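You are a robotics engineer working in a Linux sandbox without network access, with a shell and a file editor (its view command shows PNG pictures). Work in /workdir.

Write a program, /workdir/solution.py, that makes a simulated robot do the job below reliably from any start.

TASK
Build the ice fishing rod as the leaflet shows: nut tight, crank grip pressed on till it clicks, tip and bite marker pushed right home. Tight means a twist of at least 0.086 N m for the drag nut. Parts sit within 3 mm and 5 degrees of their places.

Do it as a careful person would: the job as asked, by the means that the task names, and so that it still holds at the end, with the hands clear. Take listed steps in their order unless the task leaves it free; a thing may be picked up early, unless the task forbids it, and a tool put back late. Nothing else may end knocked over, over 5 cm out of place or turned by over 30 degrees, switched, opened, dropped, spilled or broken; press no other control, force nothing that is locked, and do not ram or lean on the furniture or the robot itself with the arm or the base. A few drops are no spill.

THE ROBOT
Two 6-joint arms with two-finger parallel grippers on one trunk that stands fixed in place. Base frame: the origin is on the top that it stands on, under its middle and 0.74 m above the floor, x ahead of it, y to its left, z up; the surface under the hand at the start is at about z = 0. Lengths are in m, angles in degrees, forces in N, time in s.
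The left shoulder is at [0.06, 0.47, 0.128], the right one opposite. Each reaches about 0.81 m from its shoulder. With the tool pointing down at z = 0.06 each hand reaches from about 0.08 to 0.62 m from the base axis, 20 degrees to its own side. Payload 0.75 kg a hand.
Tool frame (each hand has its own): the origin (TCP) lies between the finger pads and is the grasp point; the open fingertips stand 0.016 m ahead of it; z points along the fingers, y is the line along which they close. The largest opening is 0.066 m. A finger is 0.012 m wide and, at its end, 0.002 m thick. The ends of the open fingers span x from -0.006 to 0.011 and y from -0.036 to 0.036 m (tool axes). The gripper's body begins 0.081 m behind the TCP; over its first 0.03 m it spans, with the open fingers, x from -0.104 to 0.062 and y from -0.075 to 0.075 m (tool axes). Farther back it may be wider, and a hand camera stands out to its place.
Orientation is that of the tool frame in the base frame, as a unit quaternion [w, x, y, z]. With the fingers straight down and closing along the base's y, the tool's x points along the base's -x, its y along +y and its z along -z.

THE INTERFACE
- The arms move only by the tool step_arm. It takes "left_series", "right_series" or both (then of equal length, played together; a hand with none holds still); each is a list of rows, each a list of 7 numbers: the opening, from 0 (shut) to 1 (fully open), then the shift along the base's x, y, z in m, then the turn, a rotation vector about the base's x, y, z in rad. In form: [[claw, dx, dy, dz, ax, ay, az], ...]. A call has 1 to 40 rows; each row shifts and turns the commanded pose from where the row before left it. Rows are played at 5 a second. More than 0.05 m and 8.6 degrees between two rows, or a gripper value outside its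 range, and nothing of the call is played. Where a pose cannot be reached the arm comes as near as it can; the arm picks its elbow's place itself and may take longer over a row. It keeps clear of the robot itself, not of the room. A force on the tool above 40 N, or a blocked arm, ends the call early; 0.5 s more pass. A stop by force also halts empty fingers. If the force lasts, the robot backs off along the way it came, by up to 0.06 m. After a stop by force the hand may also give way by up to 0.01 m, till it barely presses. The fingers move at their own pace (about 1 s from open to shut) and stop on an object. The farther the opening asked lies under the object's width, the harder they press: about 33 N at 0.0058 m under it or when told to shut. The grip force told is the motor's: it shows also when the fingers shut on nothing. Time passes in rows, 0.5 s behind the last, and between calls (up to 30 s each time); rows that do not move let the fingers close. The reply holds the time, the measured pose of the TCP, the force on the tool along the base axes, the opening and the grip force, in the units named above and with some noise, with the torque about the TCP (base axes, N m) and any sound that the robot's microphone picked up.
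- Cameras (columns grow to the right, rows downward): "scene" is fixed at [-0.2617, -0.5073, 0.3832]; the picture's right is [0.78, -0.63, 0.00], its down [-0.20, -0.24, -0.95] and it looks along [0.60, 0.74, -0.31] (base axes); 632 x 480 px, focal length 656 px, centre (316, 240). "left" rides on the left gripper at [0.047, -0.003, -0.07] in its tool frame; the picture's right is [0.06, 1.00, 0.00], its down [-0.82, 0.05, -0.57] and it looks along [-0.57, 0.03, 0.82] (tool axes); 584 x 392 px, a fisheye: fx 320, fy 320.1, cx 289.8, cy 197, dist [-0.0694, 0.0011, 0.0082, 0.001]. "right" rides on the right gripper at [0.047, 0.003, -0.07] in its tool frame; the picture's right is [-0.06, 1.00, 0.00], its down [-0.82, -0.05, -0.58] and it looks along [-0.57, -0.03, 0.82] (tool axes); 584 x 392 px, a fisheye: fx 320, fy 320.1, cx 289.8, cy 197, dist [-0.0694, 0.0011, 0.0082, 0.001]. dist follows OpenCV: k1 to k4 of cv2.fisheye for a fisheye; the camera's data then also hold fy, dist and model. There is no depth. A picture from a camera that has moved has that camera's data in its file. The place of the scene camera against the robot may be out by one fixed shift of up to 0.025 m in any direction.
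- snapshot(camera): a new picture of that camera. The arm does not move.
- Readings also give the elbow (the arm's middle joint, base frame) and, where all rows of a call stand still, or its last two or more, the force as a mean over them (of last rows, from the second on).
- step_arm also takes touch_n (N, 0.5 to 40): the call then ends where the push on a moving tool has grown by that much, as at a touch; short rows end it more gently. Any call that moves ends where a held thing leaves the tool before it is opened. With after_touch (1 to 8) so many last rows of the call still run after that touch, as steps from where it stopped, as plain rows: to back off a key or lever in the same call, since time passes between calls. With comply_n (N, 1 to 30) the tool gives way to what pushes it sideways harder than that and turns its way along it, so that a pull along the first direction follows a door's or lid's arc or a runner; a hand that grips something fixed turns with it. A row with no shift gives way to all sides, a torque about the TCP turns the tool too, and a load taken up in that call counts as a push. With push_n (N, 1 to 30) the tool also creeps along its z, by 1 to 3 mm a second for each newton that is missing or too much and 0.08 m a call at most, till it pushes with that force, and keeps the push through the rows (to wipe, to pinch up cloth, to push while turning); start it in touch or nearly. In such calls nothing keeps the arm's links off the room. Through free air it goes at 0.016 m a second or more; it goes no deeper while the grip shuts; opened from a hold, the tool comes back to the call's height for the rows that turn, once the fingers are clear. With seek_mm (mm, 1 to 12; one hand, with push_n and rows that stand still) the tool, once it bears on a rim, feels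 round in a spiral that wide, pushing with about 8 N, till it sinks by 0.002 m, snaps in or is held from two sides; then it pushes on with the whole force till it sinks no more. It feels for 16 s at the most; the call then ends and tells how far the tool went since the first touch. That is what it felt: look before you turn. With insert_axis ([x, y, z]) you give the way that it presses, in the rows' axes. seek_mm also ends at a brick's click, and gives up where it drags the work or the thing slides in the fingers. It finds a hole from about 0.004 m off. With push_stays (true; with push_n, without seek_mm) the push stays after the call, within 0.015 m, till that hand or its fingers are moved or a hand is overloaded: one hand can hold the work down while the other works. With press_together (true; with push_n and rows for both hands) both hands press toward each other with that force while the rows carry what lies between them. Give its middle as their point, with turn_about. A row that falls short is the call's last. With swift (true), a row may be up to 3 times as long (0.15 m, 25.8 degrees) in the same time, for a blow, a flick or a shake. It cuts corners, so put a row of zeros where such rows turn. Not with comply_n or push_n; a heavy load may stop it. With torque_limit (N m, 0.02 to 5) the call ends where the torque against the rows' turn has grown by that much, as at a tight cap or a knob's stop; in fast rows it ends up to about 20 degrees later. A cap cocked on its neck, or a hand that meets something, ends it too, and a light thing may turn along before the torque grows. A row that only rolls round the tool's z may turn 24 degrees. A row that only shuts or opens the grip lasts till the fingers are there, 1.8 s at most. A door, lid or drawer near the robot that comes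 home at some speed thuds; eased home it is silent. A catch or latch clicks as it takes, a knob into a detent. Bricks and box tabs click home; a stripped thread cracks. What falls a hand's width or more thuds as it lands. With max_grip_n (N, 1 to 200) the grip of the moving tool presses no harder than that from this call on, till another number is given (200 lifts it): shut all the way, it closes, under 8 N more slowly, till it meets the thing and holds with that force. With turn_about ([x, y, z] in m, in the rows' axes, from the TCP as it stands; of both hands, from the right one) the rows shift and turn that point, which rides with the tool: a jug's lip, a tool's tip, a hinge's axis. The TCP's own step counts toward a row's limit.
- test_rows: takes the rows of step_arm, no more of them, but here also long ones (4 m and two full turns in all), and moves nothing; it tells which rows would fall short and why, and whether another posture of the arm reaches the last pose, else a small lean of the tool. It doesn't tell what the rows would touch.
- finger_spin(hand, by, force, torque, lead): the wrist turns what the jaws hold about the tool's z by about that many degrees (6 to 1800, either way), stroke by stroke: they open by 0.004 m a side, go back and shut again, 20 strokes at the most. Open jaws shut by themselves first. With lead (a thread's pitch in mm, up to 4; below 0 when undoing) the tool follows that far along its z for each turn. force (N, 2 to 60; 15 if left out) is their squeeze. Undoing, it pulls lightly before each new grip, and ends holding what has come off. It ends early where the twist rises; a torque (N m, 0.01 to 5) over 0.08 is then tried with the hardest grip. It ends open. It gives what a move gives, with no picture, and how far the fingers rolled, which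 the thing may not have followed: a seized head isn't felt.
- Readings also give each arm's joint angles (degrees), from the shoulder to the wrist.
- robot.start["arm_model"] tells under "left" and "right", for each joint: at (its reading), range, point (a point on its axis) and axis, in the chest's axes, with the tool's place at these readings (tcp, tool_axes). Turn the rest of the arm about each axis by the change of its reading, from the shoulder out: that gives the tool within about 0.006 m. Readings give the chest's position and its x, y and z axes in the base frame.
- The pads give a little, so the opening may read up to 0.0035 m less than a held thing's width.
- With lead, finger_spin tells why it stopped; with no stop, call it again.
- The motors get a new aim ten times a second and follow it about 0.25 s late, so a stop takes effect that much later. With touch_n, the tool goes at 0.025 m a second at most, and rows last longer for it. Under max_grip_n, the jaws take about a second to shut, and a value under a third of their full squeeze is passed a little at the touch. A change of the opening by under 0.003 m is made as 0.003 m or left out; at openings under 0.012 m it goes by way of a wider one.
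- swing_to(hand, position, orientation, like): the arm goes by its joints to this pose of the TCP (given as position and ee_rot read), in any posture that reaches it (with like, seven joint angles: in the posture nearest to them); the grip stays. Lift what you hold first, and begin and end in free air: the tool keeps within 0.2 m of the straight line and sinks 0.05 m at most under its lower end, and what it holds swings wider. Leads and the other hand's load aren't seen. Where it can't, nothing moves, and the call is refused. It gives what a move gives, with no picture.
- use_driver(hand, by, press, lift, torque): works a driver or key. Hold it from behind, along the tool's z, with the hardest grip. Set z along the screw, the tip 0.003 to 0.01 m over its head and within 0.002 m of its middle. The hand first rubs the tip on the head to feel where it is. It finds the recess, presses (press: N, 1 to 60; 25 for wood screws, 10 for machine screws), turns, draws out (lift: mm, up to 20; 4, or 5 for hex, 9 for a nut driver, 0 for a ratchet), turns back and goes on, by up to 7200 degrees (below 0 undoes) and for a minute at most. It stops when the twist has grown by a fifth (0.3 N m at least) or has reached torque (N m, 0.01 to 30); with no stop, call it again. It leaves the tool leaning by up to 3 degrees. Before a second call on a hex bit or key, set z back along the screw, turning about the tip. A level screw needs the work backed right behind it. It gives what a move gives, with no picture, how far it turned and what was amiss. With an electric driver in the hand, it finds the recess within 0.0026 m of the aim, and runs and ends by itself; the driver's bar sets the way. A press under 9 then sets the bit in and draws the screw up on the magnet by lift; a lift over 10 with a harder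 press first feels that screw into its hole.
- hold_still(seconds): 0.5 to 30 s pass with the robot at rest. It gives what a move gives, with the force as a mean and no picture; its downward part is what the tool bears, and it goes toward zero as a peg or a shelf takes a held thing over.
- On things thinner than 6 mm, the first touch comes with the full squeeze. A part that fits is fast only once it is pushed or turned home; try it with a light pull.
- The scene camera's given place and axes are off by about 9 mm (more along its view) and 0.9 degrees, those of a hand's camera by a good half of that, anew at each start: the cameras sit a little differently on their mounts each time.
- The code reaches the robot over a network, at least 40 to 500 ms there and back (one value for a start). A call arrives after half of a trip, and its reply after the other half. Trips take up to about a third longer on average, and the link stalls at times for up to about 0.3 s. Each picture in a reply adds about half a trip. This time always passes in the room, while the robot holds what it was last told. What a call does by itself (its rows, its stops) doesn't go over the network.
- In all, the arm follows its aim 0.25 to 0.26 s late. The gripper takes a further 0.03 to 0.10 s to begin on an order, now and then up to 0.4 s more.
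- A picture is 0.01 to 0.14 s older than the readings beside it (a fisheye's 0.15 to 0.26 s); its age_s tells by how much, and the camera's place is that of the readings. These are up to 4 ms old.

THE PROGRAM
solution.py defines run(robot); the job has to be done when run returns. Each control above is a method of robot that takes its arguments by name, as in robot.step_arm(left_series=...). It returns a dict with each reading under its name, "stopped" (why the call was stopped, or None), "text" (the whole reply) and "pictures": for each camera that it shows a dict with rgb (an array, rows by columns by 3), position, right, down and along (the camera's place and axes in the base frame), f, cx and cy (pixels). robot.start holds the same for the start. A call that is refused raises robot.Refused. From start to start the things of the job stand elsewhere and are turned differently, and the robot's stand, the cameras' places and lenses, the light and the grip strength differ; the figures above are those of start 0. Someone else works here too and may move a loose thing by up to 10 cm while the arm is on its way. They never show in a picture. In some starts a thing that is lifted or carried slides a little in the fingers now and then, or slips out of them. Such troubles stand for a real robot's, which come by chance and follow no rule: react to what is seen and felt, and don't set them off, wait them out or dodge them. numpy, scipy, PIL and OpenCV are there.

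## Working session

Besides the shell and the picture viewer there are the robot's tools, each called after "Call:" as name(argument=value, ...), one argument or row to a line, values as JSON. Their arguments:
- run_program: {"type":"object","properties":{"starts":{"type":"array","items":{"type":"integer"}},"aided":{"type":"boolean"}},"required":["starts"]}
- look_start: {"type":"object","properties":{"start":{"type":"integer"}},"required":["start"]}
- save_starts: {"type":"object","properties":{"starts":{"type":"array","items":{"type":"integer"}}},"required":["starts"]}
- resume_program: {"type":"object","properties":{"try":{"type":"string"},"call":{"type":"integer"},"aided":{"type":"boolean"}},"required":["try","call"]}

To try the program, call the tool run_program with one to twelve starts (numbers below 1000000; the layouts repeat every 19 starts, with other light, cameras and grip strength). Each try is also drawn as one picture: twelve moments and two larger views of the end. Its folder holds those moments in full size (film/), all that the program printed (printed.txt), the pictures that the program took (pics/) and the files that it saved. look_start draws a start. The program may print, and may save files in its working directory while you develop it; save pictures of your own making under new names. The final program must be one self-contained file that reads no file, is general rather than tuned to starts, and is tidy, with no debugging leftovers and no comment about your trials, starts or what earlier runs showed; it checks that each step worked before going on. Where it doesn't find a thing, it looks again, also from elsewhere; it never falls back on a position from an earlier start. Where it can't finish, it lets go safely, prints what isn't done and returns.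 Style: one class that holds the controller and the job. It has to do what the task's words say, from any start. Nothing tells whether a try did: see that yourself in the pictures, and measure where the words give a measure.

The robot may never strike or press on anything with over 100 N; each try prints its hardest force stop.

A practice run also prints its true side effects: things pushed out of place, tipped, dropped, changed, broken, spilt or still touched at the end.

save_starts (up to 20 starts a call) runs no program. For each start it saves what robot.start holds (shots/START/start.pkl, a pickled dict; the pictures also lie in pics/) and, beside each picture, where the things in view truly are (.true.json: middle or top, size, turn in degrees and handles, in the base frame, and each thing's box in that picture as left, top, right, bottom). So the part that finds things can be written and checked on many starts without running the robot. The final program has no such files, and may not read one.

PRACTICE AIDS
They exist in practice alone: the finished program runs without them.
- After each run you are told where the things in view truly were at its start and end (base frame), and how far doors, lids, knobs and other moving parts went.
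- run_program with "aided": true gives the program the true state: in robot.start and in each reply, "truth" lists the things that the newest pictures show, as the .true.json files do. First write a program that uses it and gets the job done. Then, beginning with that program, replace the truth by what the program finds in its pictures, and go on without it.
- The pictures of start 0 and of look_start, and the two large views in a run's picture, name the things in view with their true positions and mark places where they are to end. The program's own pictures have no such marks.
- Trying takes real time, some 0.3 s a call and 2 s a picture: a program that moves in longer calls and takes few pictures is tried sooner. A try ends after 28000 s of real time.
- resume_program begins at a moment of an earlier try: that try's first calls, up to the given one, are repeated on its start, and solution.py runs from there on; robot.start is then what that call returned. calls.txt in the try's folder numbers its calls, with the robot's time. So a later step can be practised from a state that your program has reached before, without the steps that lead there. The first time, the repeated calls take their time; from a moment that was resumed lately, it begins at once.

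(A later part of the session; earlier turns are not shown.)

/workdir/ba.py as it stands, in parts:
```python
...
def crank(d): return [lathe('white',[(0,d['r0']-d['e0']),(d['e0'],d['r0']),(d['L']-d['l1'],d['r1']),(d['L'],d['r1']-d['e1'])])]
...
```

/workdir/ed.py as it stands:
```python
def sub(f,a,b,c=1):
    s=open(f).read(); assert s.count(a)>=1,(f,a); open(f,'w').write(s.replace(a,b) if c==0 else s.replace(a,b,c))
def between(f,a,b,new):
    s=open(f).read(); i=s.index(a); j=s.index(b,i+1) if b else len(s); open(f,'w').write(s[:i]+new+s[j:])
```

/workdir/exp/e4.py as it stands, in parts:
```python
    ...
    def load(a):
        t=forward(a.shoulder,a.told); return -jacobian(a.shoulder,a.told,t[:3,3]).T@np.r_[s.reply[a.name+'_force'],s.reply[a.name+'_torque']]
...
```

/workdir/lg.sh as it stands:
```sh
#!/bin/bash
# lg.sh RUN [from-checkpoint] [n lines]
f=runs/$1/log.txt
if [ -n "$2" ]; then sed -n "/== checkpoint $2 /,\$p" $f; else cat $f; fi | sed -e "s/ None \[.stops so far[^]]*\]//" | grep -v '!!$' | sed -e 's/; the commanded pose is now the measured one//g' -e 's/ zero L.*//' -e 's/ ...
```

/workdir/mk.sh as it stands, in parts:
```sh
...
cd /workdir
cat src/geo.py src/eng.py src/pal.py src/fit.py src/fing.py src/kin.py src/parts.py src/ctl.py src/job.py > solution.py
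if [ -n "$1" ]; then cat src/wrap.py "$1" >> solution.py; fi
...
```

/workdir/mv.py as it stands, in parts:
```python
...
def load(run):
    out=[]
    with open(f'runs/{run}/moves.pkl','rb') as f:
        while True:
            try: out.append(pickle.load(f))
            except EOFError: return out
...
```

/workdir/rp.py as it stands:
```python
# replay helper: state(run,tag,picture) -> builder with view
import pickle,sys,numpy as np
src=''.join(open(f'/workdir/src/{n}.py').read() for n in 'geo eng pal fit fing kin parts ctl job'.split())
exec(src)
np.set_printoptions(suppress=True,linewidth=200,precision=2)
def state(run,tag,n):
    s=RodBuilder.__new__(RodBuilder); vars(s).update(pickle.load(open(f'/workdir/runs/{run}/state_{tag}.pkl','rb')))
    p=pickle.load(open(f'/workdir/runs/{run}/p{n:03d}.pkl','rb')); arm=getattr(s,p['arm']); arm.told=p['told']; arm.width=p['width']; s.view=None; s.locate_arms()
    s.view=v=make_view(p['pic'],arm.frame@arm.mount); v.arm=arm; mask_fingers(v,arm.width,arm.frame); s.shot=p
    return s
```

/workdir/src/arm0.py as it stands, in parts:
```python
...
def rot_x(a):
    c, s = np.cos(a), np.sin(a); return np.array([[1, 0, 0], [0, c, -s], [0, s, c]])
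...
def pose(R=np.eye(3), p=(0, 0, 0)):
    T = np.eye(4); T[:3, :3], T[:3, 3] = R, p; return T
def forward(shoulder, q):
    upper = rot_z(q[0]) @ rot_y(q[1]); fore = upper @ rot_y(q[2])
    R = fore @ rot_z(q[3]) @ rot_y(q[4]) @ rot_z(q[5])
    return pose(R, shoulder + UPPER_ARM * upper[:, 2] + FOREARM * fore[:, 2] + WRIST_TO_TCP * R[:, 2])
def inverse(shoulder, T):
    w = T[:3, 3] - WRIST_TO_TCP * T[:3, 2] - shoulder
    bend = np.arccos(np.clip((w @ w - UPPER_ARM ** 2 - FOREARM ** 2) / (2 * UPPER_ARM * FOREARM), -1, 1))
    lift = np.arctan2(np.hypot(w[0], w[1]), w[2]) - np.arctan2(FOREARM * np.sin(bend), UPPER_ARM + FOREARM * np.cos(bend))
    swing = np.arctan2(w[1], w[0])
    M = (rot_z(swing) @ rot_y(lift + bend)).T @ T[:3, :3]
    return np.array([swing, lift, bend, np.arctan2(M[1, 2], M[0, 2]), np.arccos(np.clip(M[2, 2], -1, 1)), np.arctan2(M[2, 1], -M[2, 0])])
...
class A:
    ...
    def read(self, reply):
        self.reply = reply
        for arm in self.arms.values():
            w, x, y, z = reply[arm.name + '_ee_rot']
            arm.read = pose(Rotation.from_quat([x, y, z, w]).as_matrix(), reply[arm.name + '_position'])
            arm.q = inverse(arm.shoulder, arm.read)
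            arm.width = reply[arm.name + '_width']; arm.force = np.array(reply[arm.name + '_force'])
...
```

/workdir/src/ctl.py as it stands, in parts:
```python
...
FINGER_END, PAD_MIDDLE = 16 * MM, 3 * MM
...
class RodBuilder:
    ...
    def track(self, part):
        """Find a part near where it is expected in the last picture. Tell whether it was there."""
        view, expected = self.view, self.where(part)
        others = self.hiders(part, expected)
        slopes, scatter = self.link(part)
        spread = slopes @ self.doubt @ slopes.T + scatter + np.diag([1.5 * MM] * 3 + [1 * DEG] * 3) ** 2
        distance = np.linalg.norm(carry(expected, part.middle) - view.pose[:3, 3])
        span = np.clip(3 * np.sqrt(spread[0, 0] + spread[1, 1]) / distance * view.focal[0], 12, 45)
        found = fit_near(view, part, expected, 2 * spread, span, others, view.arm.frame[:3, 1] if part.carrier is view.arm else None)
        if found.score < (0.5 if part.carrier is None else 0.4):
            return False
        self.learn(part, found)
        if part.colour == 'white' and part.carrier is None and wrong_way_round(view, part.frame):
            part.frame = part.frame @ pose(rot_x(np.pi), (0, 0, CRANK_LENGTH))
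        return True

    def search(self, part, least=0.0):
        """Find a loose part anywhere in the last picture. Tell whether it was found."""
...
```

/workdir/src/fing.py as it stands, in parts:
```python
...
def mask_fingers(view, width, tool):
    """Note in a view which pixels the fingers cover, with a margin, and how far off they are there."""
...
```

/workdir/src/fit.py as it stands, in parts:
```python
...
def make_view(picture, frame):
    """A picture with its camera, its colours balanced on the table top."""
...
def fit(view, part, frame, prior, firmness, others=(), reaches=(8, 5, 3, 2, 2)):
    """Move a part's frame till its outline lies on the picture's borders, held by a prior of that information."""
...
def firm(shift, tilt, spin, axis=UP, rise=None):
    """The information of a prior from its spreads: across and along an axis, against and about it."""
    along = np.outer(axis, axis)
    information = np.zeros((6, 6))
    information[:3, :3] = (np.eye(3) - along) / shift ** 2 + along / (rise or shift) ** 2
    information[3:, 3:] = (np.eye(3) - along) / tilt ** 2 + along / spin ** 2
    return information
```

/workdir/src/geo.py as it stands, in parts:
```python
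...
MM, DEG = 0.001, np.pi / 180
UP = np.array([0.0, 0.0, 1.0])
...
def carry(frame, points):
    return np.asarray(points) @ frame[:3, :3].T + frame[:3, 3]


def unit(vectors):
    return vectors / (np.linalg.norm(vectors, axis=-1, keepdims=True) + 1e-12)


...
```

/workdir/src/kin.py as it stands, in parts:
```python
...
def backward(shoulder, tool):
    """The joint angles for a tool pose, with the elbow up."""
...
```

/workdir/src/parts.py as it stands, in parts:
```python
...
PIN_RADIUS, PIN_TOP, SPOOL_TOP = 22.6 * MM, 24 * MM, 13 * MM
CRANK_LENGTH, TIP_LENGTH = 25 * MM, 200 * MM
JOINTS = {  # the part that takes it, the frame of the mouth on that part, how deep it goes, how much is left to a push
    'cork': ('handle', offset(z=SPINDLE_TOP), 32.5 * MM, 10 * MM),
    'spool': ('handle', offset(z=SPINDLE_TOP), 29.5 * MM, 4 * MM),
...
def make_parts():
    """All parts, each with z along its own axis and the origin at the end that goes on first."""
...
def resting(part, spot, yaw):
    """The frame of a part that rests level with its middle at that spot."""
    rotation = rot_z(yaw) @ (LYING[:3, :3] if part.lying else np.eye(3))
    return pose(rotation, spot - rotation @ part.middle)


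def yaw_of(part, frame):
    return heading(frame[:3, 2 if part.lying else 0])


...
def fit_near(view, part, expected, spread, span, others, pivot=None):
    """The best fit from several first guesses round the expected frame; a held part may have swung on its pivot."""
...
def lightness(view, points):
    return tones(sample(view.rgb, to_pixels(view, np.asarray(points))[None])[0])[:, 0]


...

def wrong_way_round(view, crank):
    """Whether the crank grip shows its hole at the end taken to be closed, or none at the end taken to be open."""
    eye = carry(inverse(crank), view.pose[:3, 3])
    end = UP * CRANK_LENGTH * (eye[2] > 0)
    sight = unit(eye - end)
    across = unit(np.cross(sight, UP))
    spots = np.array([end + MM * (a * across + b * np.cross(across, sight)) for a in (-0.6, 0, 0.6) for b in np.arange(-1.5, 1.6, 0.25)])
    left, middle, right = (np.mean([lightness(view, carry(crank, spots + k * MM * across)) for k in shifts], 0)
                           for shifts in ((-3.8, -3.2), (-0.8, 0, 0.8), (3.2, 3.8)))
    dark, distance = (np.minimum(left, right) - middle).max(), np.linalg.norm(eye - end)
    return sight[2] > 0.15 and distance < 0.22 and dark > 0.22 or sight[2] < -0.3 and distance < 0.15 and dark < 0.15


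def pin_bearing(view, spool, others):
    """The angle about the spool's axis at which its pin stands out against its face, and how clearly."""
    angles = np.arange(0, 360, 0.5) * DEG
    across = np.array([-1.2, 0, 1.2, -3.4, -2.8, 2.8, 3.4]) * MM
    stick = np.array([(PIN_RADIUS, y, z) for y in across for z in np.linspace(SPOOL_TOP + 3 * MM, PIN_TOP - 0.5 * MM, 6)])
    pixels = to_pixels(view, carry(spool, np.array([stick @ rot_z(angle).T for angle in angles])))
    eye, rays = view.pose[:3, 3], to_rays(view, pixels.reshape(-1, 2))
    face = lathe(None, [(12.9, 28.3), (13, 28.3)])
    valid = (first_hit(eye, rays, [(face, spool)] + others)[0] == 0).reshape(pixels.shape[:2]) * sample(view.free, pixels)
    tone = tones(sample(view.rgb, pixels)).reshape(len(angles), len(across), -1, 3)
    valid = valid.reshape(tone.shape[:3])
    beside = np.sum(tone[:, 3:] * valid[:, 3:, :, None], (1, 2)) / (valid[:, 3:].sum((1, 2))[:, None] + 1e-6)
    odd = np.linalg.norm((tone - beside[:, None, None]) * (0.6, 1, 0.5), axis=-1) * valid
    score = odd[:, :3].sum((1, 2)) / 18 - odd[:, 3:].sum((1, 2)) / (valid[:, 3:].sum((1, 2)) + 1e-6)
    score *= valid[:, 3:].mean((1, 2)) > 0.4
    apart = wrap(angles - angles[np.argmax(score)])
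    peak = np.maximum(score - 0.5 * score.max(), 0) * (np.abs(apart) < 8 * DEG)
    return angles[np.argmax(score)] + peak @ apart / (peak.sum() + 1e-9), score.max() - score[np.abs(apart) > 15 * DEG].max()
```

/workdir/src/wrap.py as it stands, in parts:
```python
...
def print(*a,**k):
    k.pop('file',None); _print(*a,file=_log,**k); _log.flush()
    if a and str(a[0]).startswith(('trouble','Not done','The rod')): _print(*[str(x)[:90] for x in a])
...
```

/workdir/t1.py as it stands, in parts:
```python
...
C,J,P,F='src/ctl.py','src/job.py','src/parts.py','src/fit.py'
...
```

View /tmp/a.png

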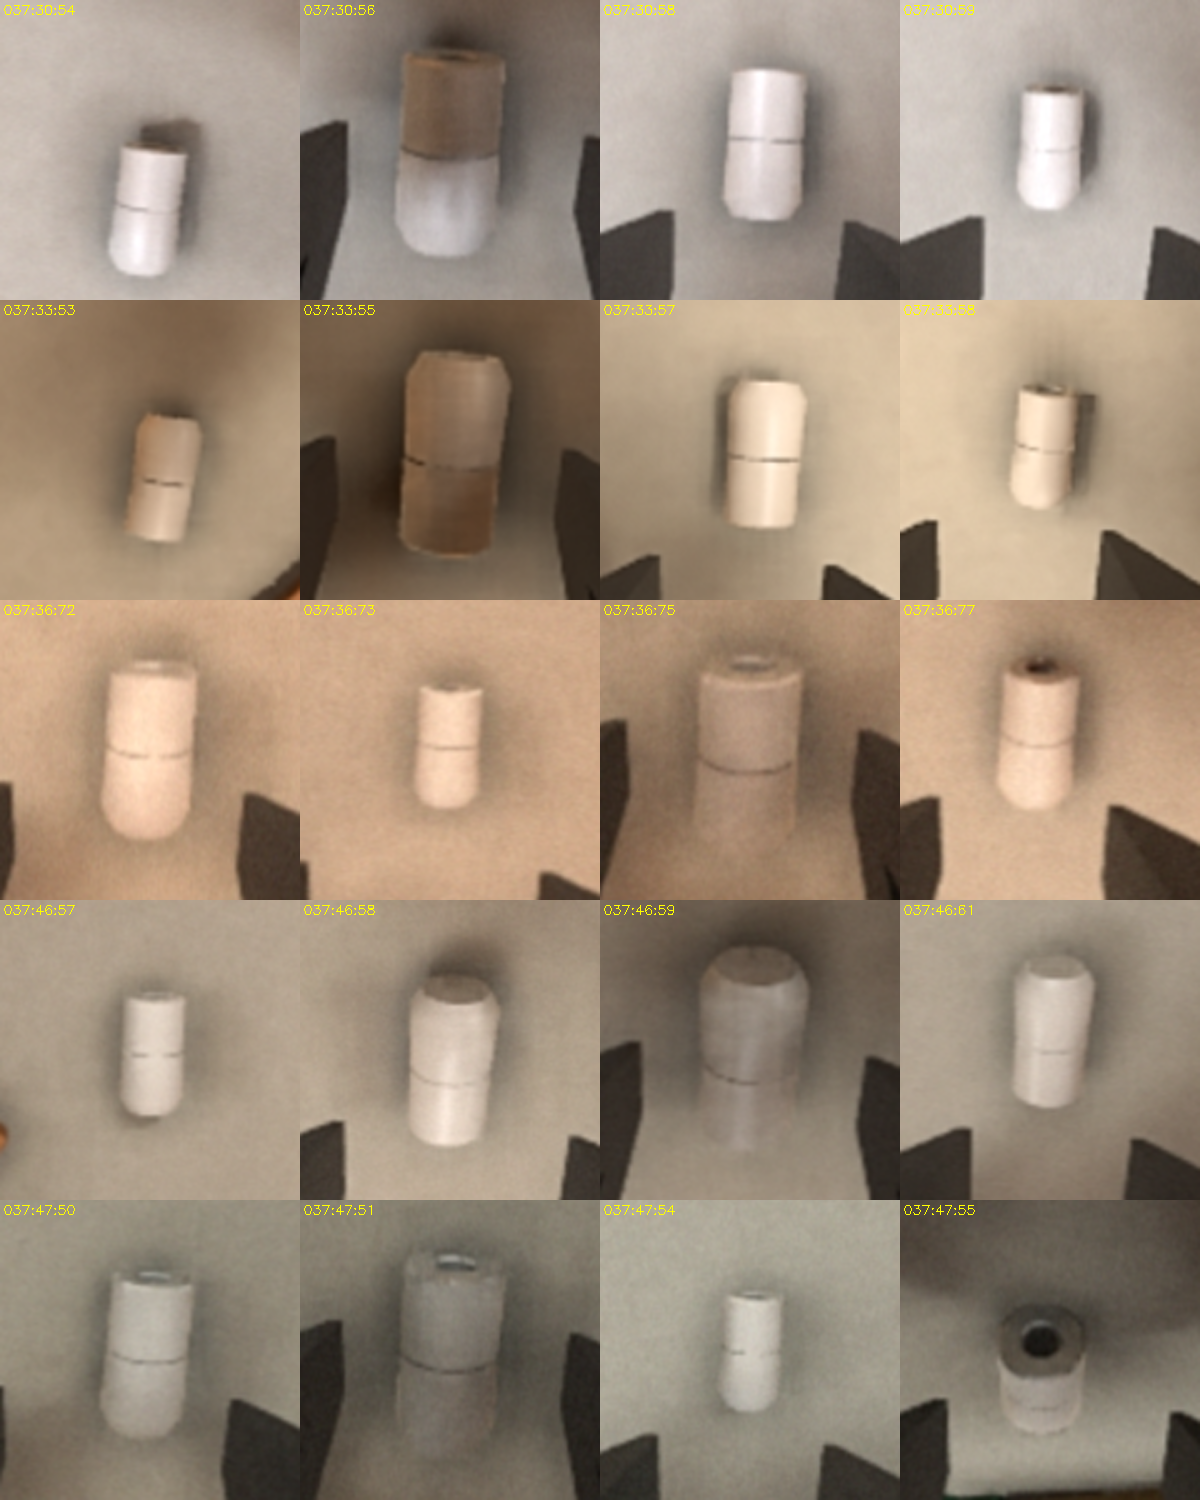

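```bash
cd /workdir && cat > wdir.py <<'E'
import sys,glob,os,re; sys.path.insert(0,'/workdir')
from rp import *
P=make_parts(); C=P['crank']
def info(view, crank):
    eye = carry(inverse(crank), view.pose[:3, 3])
    end = UP * CRANK_LENGTH * (eye[2] > 0)
    sight = unit(eye - end)
    across = unit(np.cross(sight, UP))
    spots = np.array([end + MM * (a * across + b * np.cross(across, sight)) for a in (-0.6, 0, 0.6) for b in np.arange(-1.5, 1.6, 0.25)])
    left, middle, right = (np.mean([lightness(view, carry(crank, spots + k * MM * across)) for k in shifts], 0)
                           for shifts in ((-3.8, -3.2), (-0.8, 0, 0.8), (3.2, 3.8)))
    return sight[2], np.linalg.norm(eye - end), (np.minimum(left, right) - middle).max()
FL=pose(rot_x(np.pi),(0,0,CRANK_LENGTH))
data=[]
for d in sorted(glob.glob('runs/03[2379]_start*')+glob.glob('runs/04*_start*')):
    if not os.path.exists(d+'/log.txt'): continue
    L=open(d+'/log.txt').read()
    if 'checkpoint crank' not in L or 'checkpoint nut' not in L: continue
    seg=L[L.index('checkpoint nut'):L.index('checkpoint crank')]
    if 'search crank' in seg: seg=seg[seg.rindex('search crank'):]
    ns=[int(x) for x in re.findall(r'p(\d+) track crank',seg)]
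    ps=[pickle.load(open(f'{d}/p{n:03d}.pkl','rb')) for n in sorted(set(ns))]
    ps=[p for p in ps if 'crank' in p['frames']]
    wrong=False; rows=[]
    for i in range(len(ps)-2,-1,-1):
        p,q=ps[i],ps[i+1]; f,g=p['frames']['crank'],q['frames']['crank']
        if p['holds']!='crank' and abs(f[2,2])<0.5:
            if f[:3,2]@g[:3,2]<-0.5: wrong=not wrong
            rows.append((d[5:],p['n'],p['pic'],p['tool'],p['mount'],p['width'],f@FL if wrong else f))
    data+=rows[::-1]
pickle.dump(data,open('/tmp/cranks.pkl','wb')); print(len(data))
out=[]
for d,n,pic,tool,mount,w,f in data:
    v=make_view(pic,tool@mount); mask_fingers(v,w,tool)
    sp=np.linalg.inv(firm(5*MM,5*DEG,5*DEG,rise=3*MM))
    a=fit_near(v,C,f,sp,25,())
    if a.score<0.5: continue
    g=resting(C,carry(a.frame,C.middle),yaw_of(C,a.frame)); fm=firm(3*MM,1.5*DEG,3*DEG,rise=3*MM)
    s=[fit(v,C,h,h,fm,(),(3,2,2,2)).score for h in (g,g@FL)]
    i=info(v,a.frame); j=info(v,a.frame@FL)
    out.append((d,n,*i,j[2],s[0]-s[1]))
pickle.dump(out,open('/tmp/wdir.pkl','wb'))
A=np.array([o[2:] for o in out])
for lo,hi in ((0,.11),(.11,.14),(.14,.2)):
    m=(A[:,1]>lo)&(A[:,1]<hi)&(abs(A[:,0])<.6); print(lo,hi,m.sum(),np.percentile(A[m,4],[0,2,5,10,25,50,75]).round(3))
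print('closed end toward camera: dark'); 
for lo,hi in ((.15,.3),(.3,.6),(.6,1)):
    m=(A[:,0]>lo)&(A[:,0]<hi)&(A[:,1]<.22); print(lo,hi,m.sum(),np.percentile(A[m,2],[50,90,98,100]))
    m=(-A[:,0]>lo)&(-A[:,0]<hi)&(A[:,1]<.22); print('  open',m.sum(),m.any() and np.percentile(A[m,3],[0,10,25,50]))
E
python wdir.py
```

```text
269
0 0.11 42 [-0.02  0.    0.02  0.03  0.07  0.09  0.12]
0.11 0.14 68 [0.   0.01 0.04 0.06 0.08 0.11 0.13]
0.14 0.2 97 [-0.02 -0.01  0.    0.02  0.05  0.07  0.1 ]
closed end toward camera: dark
0.15 0.3 61 [0.06 0.11 0.15 0.17]
  open 42 [-0.    0.04  0.05  0.09]
0.3 0.6 33 [0.05 0.09 0.16 0.18]
  open 25 [-0.02  0.01  0.09  0.18]
0.6 1 57 [0.02 0.04 0.05 0.06]
  open 3 [0.91 0.98 1.08 1.24]
```

```bash
cd /workdir && python - <<'E'
from ed import *
between('src/parts.py','def wrong_way_round','def pin_bearing','''def wrong_way_round(view, crank):
    """Whether the lying crank grip's outline fits better end for end, or its hole shows where it should be closed."""
    end, frame = UP * CRANK_LENGTH, crank.frame
    sight = carry(inverse(frame), view.pose[:3, 3]) - end
    if np.linalg.norm(sight) > 0.2 or unit(sight)[2] < -0.7:
        return False
    if unit(sight)[2] < 0.6:
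        level, firmness = resting(crank, carry(frame, crank.middle), yaw_of(crank, frame)), firm(3 * MM, 1.5 * DEG, 3 * DEG)
        own, other = (fit(view, crank, guess, guess, firmness, reaches=(3, 2, 2, 2)) for guess in (level, level @ END_FOR_END))
        return other.score > own.score + 0.03
    across = unit(np.cross(sight, UP))
    spots = end + np.arange(-1.5, 1.6, 0.25)[:, None] * MM * unit(np.cross(across, sight))
    left, middle, right = (np.mean([lightness(view, carry(frame, spots + (shift + k) * MM * across)) for k in (-0.8, 0, 0.8)], 0)
                           for shift in (-3.5, 0, 3.5))
    return (np.minimum(left, right) - middle).max() > 0.25


''')
sub('src/parts.py','''CRANK_LENGTH, TIP_LENGTH = 25 * MM, 200 * MM
''','''CRANK_LENGTH, TIP_LENGTH = 25 * MM, 200 * MM
END_FOR_END = pose(rot_x(np.pi), (0, 0, CRANK_LENGTH))
''')
sub('src/ctl.py','''wrong_way_round(view, part.frame):
            part.frame = part.frame @ pose(rot_x(np.pi), (0, 0, CRANK_LENGTH))''','''wrong_way_round(view, part):
            part.frame = part.frame @ END_FOR_END''')
E
cat > /tmp/w2.py <<'E'
import sys; sys.path.insert(0,'/workdir')
from rp import *
C=make_parts()['crank']; r=[]
for d,n,pic,tool,mount,w,f in pickle.load(open('/tmp/cranks.pkl','rb')):
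    v=make_view(pic,tool@mount); mask_fingers(v,w,tool); sp=np.linalg.inv(firm(5*MM,5*DEG,5*DEG,rise=3*MM)); o=[]
    for g in (f,f@END_FOR_END):
        a=fit_near(v,C,g,sp,25,()); C.frame=a.frame; o.append(wrong_way_round(v,C) if a.score>0.5 else -1)
    s=carry(inverse(f),v.pose[:3,3])-UP*CRANK_LENGTH
    if np.linalg.norm(s)<0.2: r.append((*o,unit(s)[2]>0.6))
    if o[0]==1: print('false flip',d,n)
import collections; print(collections.Counter([tuple(map(int,x)) for x in r]))
E
python /tmp/w2.py; ./lg.sh 037_start36 spool 75 175 | tail -62
```

```text
Counter({(0, 1, 0): 174, (0, 0, 1): 58, (0, 0, 0): 33, (-1, 0, 1): 2, (0, -1, 0): 1, (0, -1, 1): 1})
 [209] jaws left 25 -> 25.6 force 0.1
 [212] p31 track handle ok 0.92/0.42 s0 err [ 3.8 -0.1 0. ] yaw 0.0
 [212] p31 track brass ok 0.94/1.00 s1 err [ 4.1 -0.9 -0.6] on handle [-0.8 -0.2 24.4] axis [-0.7 0.1 57.3] TRUE z [0.025, 0.028] tilt 3
 [217] p32 track handle ok 0.91/0.76 s0 err [3.6 0.3 0. ] yaw 0.0
 [222] jaws left 0 -> 21.1 force 6.0
 [223] jaws left 27 -> 26.6 force 0.0
 [226] p33 track handle ok 0.93/0.75 s0 err [3.4 0.4 0. ] yaw -0.0
 [226] p33 track brass ok 0.96/1.00 s1 err [ 4.2 -0.5 -0.5] on handle [-0.9 0.2 24.5] axis [-1.1 1. 57.3] TRUE z [0.025, 0.028] tilt 3
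 [230] p34 track handle ok 0.91/0.87 s1 err [3.3 0.4 0. ] yaw -0.0
 [235] jaws left 0 -> 22.5 force 3.7
 [236] jaws left 28 -> 28.1 force 0.0
 [239] p35 track handle ok 0.92/0.86 s1 err [ 3.3 -0. 0. ] yaw 0.0
 [239] p35 track brass ok 0.92/1.00 s2 err [ 4. -0.5 -0.6] on handle [-1.3 0.2 24.5] axis [-1.1 1.1 57.3] TRUE z [0.025, 0.028] tilt 3
 [242] p36 track handle ok 0.93/0.91 s0 err [3.2 0.1 0. ] yaw 0.1
 [246] jaws left 0 -> 23.6 force 6.2
 [247] jaws left 30 -> 29.2 force 0.1
 [250] p37 track handle ok 0.90/0.96 s1 err [ 3. -0.1 0. ] yaw 0.0
 [250] p37 track brass ok 0.94/1.00 s1 err [ 3.7 0.4 -0.6] on handle [-1.3 0.1 24.4] axis [-0.8 0.6 57.3] TRUE z [0.025, 0.028] tilt 3
 [254] p38 track handle ok 0.91/0.95 s1 err [ 3. -0.1 0. ] yaw 0.1
 [262] jaws left 0 -> 21.2 force 6.9
 [263] jaws left 27 -> 26.6 force 0.0
 [266] p39 track handle ok 0.91/0.94 s2 err [3. 0.7 0. ] yaw 0.2
 [266] p39 track brass ok 0.95/1.00 s1 err [ 2.6 0.1 -0.6] on handle [-1.3 0.1 24.4] axis [-0.9 1.3 57.3] TRUE z [0.025, 0.028] tilt 3
 [273] p40 track handle ok 0.91/0.95 s1 err [3.1 0.7 0. ] yaw 0.2
 [284] jaws left 0 -> 21.2 force 7.6
 [285] jaws left 27 -> 27.2 force 0.2
 [288] p41 track handle ok 0.92/0.94 s0 err [3. 0.8 0. ] yaw 0.2
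 [288] p41 track brass ok 0.91/1.00 s0 err [ 2.8 0.3 -0.6] on handle [-1.3 0.2 24.4] axis [-0.9 1.8 57.3] TRUE z [0.025, 0.028] tilt 3
 [291] p42 track handle ok 0.91/0.88 s1 err [3. 0.8 0. ] yaw 0.2
 [299] jaws left 0 -> 20.9 force 4.1
 [300] jaws left 27 -> 26.5 force 0.0
 [303] p43 track handle ok 0.92/0.91 s1 err [3. 0.2 0. ] yaw 0.3
 [303] p43 track brass ok 0.91/1.00 s2 err [ 2.7 0. -0.6] on handle [-1.6 0.2 24.4] axis [-1. 0.9 57.3] TRUE z [0.025, 0.028] tilt 3
trouble: the brass washer does not slide down the spindle
== checkpoint r303 call 303 t 346.5
 [310] p44 track handle ok 0.75/0.65 s0 err [ 3. -0.4 0. ] yaw 0.3
 [314] p45 track handle ok 0.53/0.63 s1 err [ 3.3 -0. 0. ] yaw 0.3
 [314] p45 track brass ok 0.94/1.00 s1 err [ 2.9 -0.5 -0.7] on handle [-1.3 0.2 24.3] axis [-0.1 -0.1 57.3] TRUE z [0.025, 0.028] tilt 3
 [320] p46 track handle ok 0.92/0.89 s1 err [ 3.3 -0.1 0. ] yaw 0.3
 [326] jaws left 0 -> 22.7 force 7.1
 [327] jaws left 29 -> 28.3 force 0.0
 [330] p47 track handle ok 0.90/0.94 s0 err [3.2 0.5 0. ] yaw 0.3
 [330] p47 track brass ok 0.92/1.00 s2 err [ 2.8 0.3 -0.6] on handle [-1.6 0.1 24.4] axis [-1. 1.3 57.3] TRUE z [0.025, 0.028] tilt 3
 [334] p48 track handle ok 0.90/0.92 s0 err [3.2 0.6 0. ] yaw 0.3
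 [342] jaws left 0 -> 22.1 force 6.7
 [343] jaws left 28 -> 28.1 force 0.0
 [346] p49 track handle ok 0.92/0.93 s1 err [3.3 0.8 0. ] yaw 0.3
 [346] p49 track brass ok 0.91/1.00 s2 err [ 2.8 0.5 -0.6] on handle [-1.5 -0. 24.4] axis [-1.3 1.5 57.3] TRUE z [0.025, 0.028] tilt 3
 [349] p50 track handle ok 0.91/0.95 s1 err [3.3 0.8 0. ] yaw 0.3
 [358] jaws left 0 -> 20.0 force 7.8
 [359] jaws left 26 -> 25.9 force 0.1
 [362] p51 track handle ok 0.91/0.92 s4 err [2.9 1. 0. ] yaw -0.4
 [362] p51 track brass ok 0.92/1.00 s1 err [ 3.2 0.5 -0.7] on handle [ 0.4 0.1 24.3] axis [ 0.8 1.7 57.3] TRUE z [0.025, 0.027] tilt 0
 TRUE brass ([0.214, -0.005, 0.026], [0.025, 0.027], 'yaw', 160.0, 'tilt', 0)
== checkpoint brass call 362 t 414.2
 [365] p52 track nut ok 0.93/1.00 s0 err [ 2.5 0.1 -0.3]
 [368] p53 track nut ok 0.90/1.00 s0 err [2.4 0.2 0. ]
 [372] p54 track nut ok 0.84/1.00 s0 err [2.4 0.2 0.2]
 before grip nut [-0.2 -0.5 15.5]
 [375] jaws left 0 -> 23.4 force 27.7
 [378] p55 track nut ok 0.87/0.74 s0 err [2.2 0.7 0. ] in hand [-0. 0.1 15.3] axis [ 0.5 -0.5 -57.3]
 [382] p56 track nut ok 0.84/0.74 s0 err [ 4. 0.1 -0.7] in hand [-0. 0.1 15.3] axis [ 0.3 -0.4 -57.3]
```

```bash
cd /workdir && cat > /tmp/nd.py <<'E'
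import sys,re,glob; sys.path.insert(0,'/workdir')
from rp import *
def load(f):
    o=[]; h=open(f,'rb')
    while True:
        try: o.append(pickle.load(h))
        except EOFError: return o
for d in sorted(glob.glob('/workdir/runs/03[37]_start*')):
    L=open(d+'/log.txt').read(); seg=L[L.index('checkpoint spool'):L.index('checkpoint brass')]
    M={m['n']:m for m in load(d+'/moves.pkl')}; last=None; pic=None
    st=pickle.load(open(d+'/state_brass.pkl','rb'))
    for l in seg.split('\n'):
        m=re.search(r'p(\d+) track',l)
        if m: pic=int(m.group(1))
        m=re.search(r'track brass ok.*on handle \[([^\]]*)\].*tilt (\d+)',l)
        if m: print('    ->',np.array(m.group(1).split(),float),'tilt',m.group(2)) if last else print(d[-11:],np.array(m.group(1).split(),float),'tilt',m.group(2)); last=1
        m=re.search(r'\[(\d+)\] jaws (\w+) 0 -> (\S+) force (\S+)',l)
        if m and last:
            n=int(m.group(1)); p=pickle.load(open(f'{d}/p{pic:03d}.pkl','rb')); arm=st[m.group(2)]
            e=backward(arm.shoulder,p['tool'])-p['told']; H=inverse(p['frames']['handle'])
            T=[H@forward(arm.shoulder,M[k]['told']+e) for k in (n-1,n)]
            tip=[carry(t,(PAD_MIDDLE,0,FINGER_END))/MM for t in T]
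            print('      tips',tip[0].round(1),tip[1].round(1),'y',T[1][:3,1].round(2),'w',m.group(3),'Fz',M[n]['w'][2],end='')
E
python /tmp/nd.py
```

```text
033_start19 [ 0.3 -0.2 24.7] tilt 0
033_start20 [-0.4  0.1 24.4] tilt 0
033_start21 [-0.6 -0.1 24.2] tilt 0
      tips [-0.6  1.7 24.7] [-0.5  1.5 24.6] y [ 0.99  0.15 -0.  ] w 21.4 Fz 3.4    -> [-0.1 -0.2 23.3] tilt 0
033_start22 [-0.7 -0.2 24.4] tilt 3
      tips [-1.3 -1.1 24.9] [-1.8 -1.2 24.8] y [0.95 0.31 0.  ] w 23.1 Fz 10.7    -> [-1.4 -1.  26.7] tilt 3
      tips [-1.8 -0.3 24.6] [-1.9 -0.8 24.6] y [ 0.8  0.6 -0. ] w 21.8 Fz 3.4    -> [-1.8 -0.6 25.1] tilt 3
      tips [-2.3 -1.2 24.7] [-2.  -1.2 24.5] y [ 0.94  0.34 -0.  ] w 20.7 Fz 5.2    -> [-1.3 -0.9 26.2] tilt 3
      tips [-1.   0.3 24.6] [-0.2  0.4 24.6] y [ 0.81  0.59 -0.  ] w 21.4 Fz 2.7    -> [ 0.4  0.5 24. ] tilt 0
      tips [-1.4 -1.3 24.8] [-1.4 -1.  24.7] y [ 0.64  0.77 -0.01] w 20.7 Fz 4.1    -> [-0.2  0.3 25. ] tilt 0
033_start23 [-0.2  0.1 24. ] tilt 0
033_start24 [-0.6 -1.3 24.9] tilt 3
      tips [ 0.5  0.2 24.8] [ 0.4  0.1 24.8] y [ 0.41  0.91 -0.  ] w 20.1 Fz 6.9    -> [-1.2  0.1 25.2] tilt 0
      tips [ 1.2  0.4 25.2] [ 2.5  1.  25. ] y [-1.    0.06 -0.01] w 21.7 Fz 0.1    -> [ 0.8 -0.1 24.2] tilt 0
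      tips [-0.6 -0.4 24.4] [-2.  -0.5 24.2] y [-1.    0.09  0.  ] w 24.5 Fz 11.8    -> [-0.6  0.  24. ] tilt 0
033_start32 [ 0.   0.2 23.1] tilt 0
033_start34 [ 0.8  0.4 24.7] tilt 3
      tips [-0.   0.3 25.1] [ 0.3  0.5 25.2] y [0.88 0.48 0.  ] w 21.5 Fz 9.4    -> [ 0.4  0.8 25.9] tilt 3
      tips [-0.8 -0.3 25. ] [ 0.1  1.4 24.9] y [0.44 0.9  0.  ] w 19.9 Fz 7.2    -> [-0.5  2.1 25.9] tilt 3
      tips [-1.1 -0.3 25.2] [-0.6  0.4 25. ] y [-0.23  0.97  0.  ] w 20.3 Fz 12.7    -> [ 0.1  0.2 24.7] tilt 0
033_start35 [-0.5  0.2 24.5] tilt 3
033_start37 [-0.5 -1.1 23.6] tilt 3
      tips [ 1.8  0.3 24.8] [ 2.6 -0.5 24.9] y [0.45 0.89 0.  ] w 21.4 Fz -0.1    -> [-0.7 -0.2 25.1] tilt 0
      tips [ 1.  -0.4 24.6] [ 0.6 -0.5 24.7] y [0.95 0.31 0.  ] w 21.4 Fz 7.5    -> [-0.2  0.2 24.6] tilt 0
037_start29 [ 0.8  0.2 24.5] tilt 3
      tips [-1.7  0.7 25.6] [-2.2  1.  25.6] y [-0.98 -0.19  0.  ] w 20.2 Fz 4.2    -> [-0.6 -0.2 24.3] tilt 0
037_start30 [ 0.5 -0.6 24.5] tilt 3
      tips [-0.4 -0.2 24.9] [-1.7 -0.1 25.6] y [-0.65  0.76 -0.  ] w 20.0 Fz -0.1    -> [-0.2  0.4 24.5] tilt 0
037_start31 [-0.5 -0.1 24.2] tilt 0
037_start33 [-0.8 -0.8 24.6] tilt 3
      tips [-0.5 -0.2 23.9] [ 1.3 -0.3 24.1] y [-0.7  -0.72 -0.  ] w 20.1 Fz 1.4    -> [ 0.2 -0.4 24.2] tilt 0
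037_start36 [-0.8 -0.2 24.4] tilt 3
      tips [ 0.4 -0.2 24.9] [-0.4 -0.5 24.7] y [-0.98 -0.22  0.  ] w 21.1 Fz 6.7    -> [-0.9  0.2 24.5] tilt 3
      tips [-0.4 -0.3 24.7] [-1.8  0.3 24.5] y [-0.98  0.22  0.  ] w 22.5 Fz 10.3    -> [-1.3  0.2 24.5] tilt 3
      tips [-1.4  0.9 24.6] [-2.5  1.5 24.4] y [-0.99  0.12  0.01] w 23.6 Fz 11.2    -> [-1.3  0.1 24.4] tilt 3
      tips [ 0.3  0.1 24.6] [ 0.2  0.7 24.9] y [-0.99  0.11 -0.  ] w 21.2 Fz 3.2    -> [-1.3  0.1 24.4] tilt 3
      tips [ 0.1  0.7 24.5] [-0.4  1.1 24.4] y [-1.    0.08 -0.  ] w 21.2 Fz 9.0    -> [-1.3  0.2 24.4] tilt 3
      tips [ 0.4 -0.7 24.8] [-1.   0.  24.5] y [-0.98  0.18  0.01] w 20.9 Fz 8.6    -> [-1.6  0.2 24.4] tilt 3
    -> [-1.3  0.2 24.3] tilt 3
      tips [-0.4  0.3 24.2] [-2.3  0.5 24.1] y [-0.99  0.13  0.  ] w 22.7 Fz 10.3    -> [-1.6  0.1 24.4] tilt 3
      tips [-0.4 -0.2 24.5] [-1.5  0.3 24.4] y [-1.    0.05  0.01] w 22.1 Fz 10.8    -> [-1.5 -0.  24.4] tilt 3
      tips [ 3.1  0.1 24.4] [ 3.2 -0.4 24.6] y [-1.   -0.02 -0.01] w 20.0 Fz 0.0    -> [ 0.4  0.1 24.3] tilt 0
037_start38 [-0.5 -0.  24.2] tilt 0
037_start39 [-0.5 -0.2 24.5] tilt 0
037_start40 [ 0.8 -0.5 24.6] tilt 3
      tips [-0.8 -0.1 25. ] [-0.7  1.  24.9] y [-0.87  0.48  0.  ] w 20.2 Fz 8.7    -> [-0.5  0.4 24.4] tilt 0
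037_start44 [ 0.1 -0.7 24.2] tilt 3
      tips [ 0.3 -0.3 25.2] [-0.1  0.8 24.8] y [-0.15  0.99 -0.  ] w 21.4 Fz 2.2    -> [-0.1  0.2 24.3] tilt 0
037_start45 [-0.8 -0.1 24.3] tilt 0
      tips [ 0.3  0.6 25.4] [-0.   0.3 25.4] y [0.99 0.17 0.  ] w 20.0 Fz 7.2    -> [-0.4 -0.8 23.8] tilt 0
      tips [ 0.3 -0.  25.7] [ 0.5  0.1 25.7] y [0.46 0.89 0.  ] w 20.0 Fz 2.1    -> [-0.3 -0.5 24.4] tilt 0
037_start46 [ 0.2 -0.6 24.4] tilt 3
      tips [ 0.7 -0.5 24.9] [ 0.5  0.2 24.9] y [-0.33  0.94 -0.01] w 21.6 Fz 6.0    -> [-0.1 -0.2 24.3] tilt 0
037_start47 [ 0.2 -0.1 24.4] tilt 0
```

```bash
cd /workdir && cat > /tmp/tr.py <<'E'
import pickle,glob,sys
for d in sys.argv[1:]:
    last=None
    for f in sorted(glob.glob(f'/workdir/runs/{d}/p*.pkl')):
        p=pickle.load(open(f,'rb')); t=p['truth']
        r=[(k[:5],t[k]['foot_top_z'],t[k]['tilt']) for k in ('brass washer','drag nut') if k in t and t[k]['centre'][2]>0.022]
        if r!=last and r: print(d,p['n'],r)
        last=r
E
python /tmp/tr.py 033_start35 | head -20; grep -h "twist" runs/037_start{29,30,31,33}/log.txt | cut -c1-110
```

```text
033_start35 36 [('brass', [0.048, 0.05], 0)]
033_start35 37 [('brass', [0.065, 0.069], 4)]
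033_start35 38 [('brass', [0.046, 0.048], 2)]
033_start35 39 [('brass', [0.025, 0.028], 3)]
033_start35 43 [('brass', [0.025, 0.028], 3), ('drag ', [0.028, 0.042], 0)]
033_start35 44 [('brass', [0.025, 0.028], 3), ('drag ', [0.062, 0.076], 0)]
033_start35 45 [('brass', [0.025, 0.028], 3), ('drag ', [0.045, 0.059], 1)]
033_start35 46 [('brass', [0.025, 0.028], 3), ('drag ', [0.033, 0.047], 0)]
033_start35 48 [('brass', [0.025, 0.028], 2), ('drag ', [0.033, 0.047], 0)]
033_start35 50 [('brass', [0.025, 0.028], 2), ('drag ', [0.032, 0.046], 0)]
033_start35 51 [('brass', [0.025, 0.028], 2), ('drag ', [0.031, 0.046], 0)]
033_start35 52 [('brass', [0.025, 0.028], 3), ('drag ', [0.031, 0.045], 0)]
033_start35 53 [('brass', [0.025, 0.028], 2), ('drag ', [0.03, 0.044], 0)]
033_start35 54 [('brass', [0.025, 0.028], 2), ('drag ', [0.029, 0.043], 0)]
033_start35 55 [('brass', [0.025, 0.028], 2), ('drag ', [0.028, 0.043], 0)]
033_start35 56 [('brass', [0.025, 0.028], 0), ('drag ', [0.027, 0.041], 0)]
033_start35 58 [('drag ', [0.027, 0.041], 0)]
033_start35 62 [('brass', [0.025, 0.028], 0), ('drag ', [0.027, 0.041], 0)]
033_start35 76 [('brass', [0.026, 0.028], 0), ('drag ', [0.028, 0.042], 0)]
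033_start35 78 [('brass', [0.025, 0.028], 0), ('drag ', [0.027, 0.041], 0)]
    twist 0.157 [0.1 0.1 0.1 0.1 0.1 0.1 0.1] 20.063895951013077
    twist 0.157 [0.1 0.1 0.1 0.1 0.1 0.1 0.1] 24.48170653332883
    twist 0.247 [0.1 0.1 0.1 0.1 0.1 0.1 0.1] 28.079852598482574
    twist 0.223 [0.1 0.1 0.1 0.1 0.1 0.1 0.1] 32.204325555667246
    twist 0.223 [0.1 0.1 0.1 0.1 0.1 0.1 0.1] 36.02501616590429
    twist 0.177 [0.1 0.1 0.1 0.1 0.1 0.1 0.1] 40.71276890614977
    twist 0.23 [0.1 0.1 0.1 0.1 0.1 0.1 0.1] 44.38368428934457
    twist 0.263 [0.1 0.1 0.1 0.1 0.1 0.1 0.1] 48.37873332855078
    twist 0.3 [0.1 0.1 0.1 0.1 0.1 0.1 0.1] -151.4823675288092
    twist 0.103 [0.  0.1 0.1 0.  0.1 0.1] 107.5417161248629
    twist 0.083 [0.  0.1 0.1 0.  0.1 0.1] 111.65101409497753
    twist 0.123 [0.  0.1 0.1 0.  0.1 0.1] 115.60911448633289
    twist 0.14 [0.  0.1 0.1 0.  0.1 0.1] 119.18863692987846
    twist 0.183 [0.  0.1 0.1 0.  0.1 0.1] 123.27425240277971
    twist 0.223 [0.  0.1 0.1 0.  0.1 0.1] 127.41750816999932
    twist 0.153 [0.  0.  0.1 0.1 0.1 0.1 0.1] 35.561668559726854
    twist 0.177 [0.  0.  0.1 0.1 0.1 0.1 0.1] 39.448727228911295
    twist 0.16 [0.  0.  0.1 0.1 0.1 0.1 0.1] 43.6690896463905
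    twist 0.26 [0.  0.  0.1 0.1 0.1 0.1 0.1] 47.373492424661464
    twist 0.187 [0.  0.1 0.  0.  0.  0.  0.1] 25.369008434806705
    twist 0.18 [0.  0.1 0.  0.  0.  0.  0.1] 29.461729639630537
    twist 0.203 [0.  0.1 0.  0.  0.  0.  0.1] 33.39899145395625
```

```bash
cd /workdir && cat > nuty.py <<'E'
import pickle,glob,sys,re
for d in sorted(glob.glob(f'/workdir/runs/{sys.argv[1]}_start*')):
    L=open(d+'/log.txt').read(); n0=int(re.findall(r'p(\d+) track',L[:L.index('checkpoint nut')])[-1]); o=[]
    for f in sorted(glob.glob(f'{d}/p*.pkl'))[n0-12:]:
        p=pickle.load(open(f,'rb')); t=p['truth']
        if 'drag nut' in t and 'rod handle' in t:
            v=(round(t['drag nut']['yaw']-t['rod handle']['yaw'])%360)
            if p['n']==n0: o.append('|')
            if not o or o[-1]=='|' or abs(v-o[-1])>1: o.append(v)
    print(d[-7:],*o)
E
python nuty.py 037
```

```text
start29 327 46 121 197 271 348 63 137 310 | 302
start30 248 319 42 118 193 269 343 | 76
start31 209 293 14 90 170 246 321 37 | 196
start33 292 12 87 163 240 315 31 106 | 279
start36 250 325 42 117 195 271 345 62 | 239
start38 295 14 88 163 238 313 28 203 | 281
start39 210 284 2 74 149 224 301 15 | 198
start40 264 338 53 128 205 278 357 | 98
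start44 196 275 349 66 143 218 294 17 | 182
start45 357 73 149 225 302 16 93 | 189
start46 105 180 259 339 51 129 200 277 | 92
start47 109 189 262 342 55 132 205 282 | 96
```

```bash
cd /workdir && for r in 037_start40 037_start44 033_start35; do ./lg.sh $r "" 400 150 | grep -B7 -A7 "^trouble: stopped"; echo; done; sed -n 28,36p runs/037_start40/calls.txt | cut -c1-150
```

```text
 [13] p4 track handle ok 0.95/0.73 s1 err [-2. 0. 0.1] yaw 0.4
 [16] p5 track handle ok 0.93/0.57 s0 err [-2.3 0.4 0.1] yaw 0.4
 [20] p6 track handle ok 0.90/0.56 s0 err [-2.3 0.6 0.1] yaw 0.4
 before grip handle [-38.4 -0.1 27.7]
 [29] jaws left 0 -> 23.0 force 32.6
 [32] p7 track handle ok 0.52/0.40 s518 err [-9.7 -1.1 27.4] yaw -0.1 in hand [-38.1 12.2 33. ] axis [ 14. -11.4 -54.4]
 [33] step_arm !! stopped in row 1 (left hand): the held thing left the tool ['stopped in row 1 (left hand): the held thing left the tool']
trouble: stopped in row 1 (left hand): the held thing left the tool
== checkpoint r33 call 33 t 44.8
 [36] jaws left 10 -> 9.9 force 0.1
 [41] p8 track handle ok 0.96/0.77 s0 err [-2.9 0.1 0. ] yaw 0.5
 [44] p9 track handle ok 0.95/0.72 s1 err [-3.2 0.1 0. ] yaw 0.5
 [47] p10 track handle ok 0.93/0.58 s0 err [-2.7 0.2 0. ] yaw 0.5
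 [51] p11 track handle ok 0.89/0.55 s1 err [-2.3 0.3 0. ] yaw 0.5
 before grip handle [-38.3 -0.5 26.9]

 [52] jaws left 0 -> 28.6 force 31.2
 [55] p12 track cork ok 0.82/0.76 s1 err [ -5.6 -15.3 1.4] in hand [ 3.2 -0. 11.6] axis [ -0.5 -0.4 -57.3]
 [59] p13 track cork ok 0.84/0.76 s1 err [-11.6 -12.9 -1.1] in hand [ 3.3 -0. 11.6] axis [ -0. 0.2 -57.3]
 [59] p13 track handle ok 0.95/0.45 s0 err [-11.3 -12.2 -0. ] yaw -1.2
 [68] p14 track cork ok 0.87/0.77 s1 err [-11.5 -12.8 -0.9] in hand [ 3.1 -0.1 15.3] axis [ 0.7 0.6 -57.3]
 [68] p14 track handle ok 0.90/0.44 s0 err [-11.4 -12. -0. ] yaw -1.3
 [74] step_arm !! stopped in row 1 (left hand): the held thing left the tool ['stopped in row 1 (left hand): the held thing left the tool']
trouble: stopped in row 1 (left hand): the held thing left the tool
== checkpoint r74 call 74 t 88.2
 [77] jaws left 10 -> 10.1 force 0.2
 [82] p15 track handle ok 0.94/0.86 s0 err [-11.4 -12.2 -0. ] yaw -1.2
 [86] p16 track handle ok 0.94/0.79 s0 err [-11.3 -12.6 -0. ] yaw -1.2
 [86] p16 track cork ok 0.94/1.00 s0 err [-10.8 -12.7 -0.1] on handle [ 0.1 -0.3 7.9] axis [ 0. -0.1 57.3] TRUE z [0.008, 0.011] tilt 0
 [90] p17 track handle ok 0.94/0.79 s0 err [-11.3 -12.6 -0. ] yaw -1.2
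 [90] p17 track cork ok 0.95/1.00 s0 err [-10.8 -12.7 -0.2] on handle [ 0.1 -0.3 7.8] axis [ 0. 0. 57.3] TRUE z [0.008, 0.011] tilt 0

 [22] p6 track handle ok 0.93/0.70 s2 err [ 6. -4.7 0.1] yaw -0.7
 [25] p7 track handle ok 0.92/0.56 s2 err [ 5.5 -4.9 0.1] yaw -0.7
 [28] p8 track handle ok 0.91/0.53 s2 err [ 5.1 -5.2 0.1] yaw -0.7
 before grip handle [-37.8 -0.2 28.2]
 [30] jaws left 0 -> 23.0 force 29.3
 [33] p9 track handle ok 0.89/0.41 s0 err [ 6.1 -5. 28.7] yaw -1.2 in hand [-37.1 -0.1 26.4] axis [ -0. 0.1 -57.3]
 [34] step_arm !! stopped in row 15 (left hand): the held thing left the tool ['stopped in row 15 (left hand): the held thing left the tool']
trouble: stopped in row 15 (left hand): the held thing left the tool
== checkpoint r34 call 34 t 55.9
 [37] jaws left 10 -> 9.9 force 0.0
 [42] p10 track handle ok 0.89/0.51 s2 err [ 3.7 -4.8 -0. ] yaw -0.8
 [45] p11 track handle ok 0.91/0.53 s1 err [ 4.1 -4.5 0. ] yaw -0.8
 [48] p12 track handle ok 0.92/0.58 s1 err [ 3.6 -4.5 0. ] yaw -0.9
 [54] p13 track handle ok 0.89/0.55 s0 err [ 3.5 -4.3 0. ] yaw -0.9
 before grip handle [-38.1 0.4 28.2]

28 38.2 s step_arm
29 39.6 s step_arm
30 41.2 s step_arm
31 42.5 s hold_still
32 42.8 s snapshot
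33 44.8 s step_arm
34 46.6 s hold_still
35 47.6 s step_arm
36 48.8 s step_arm
```

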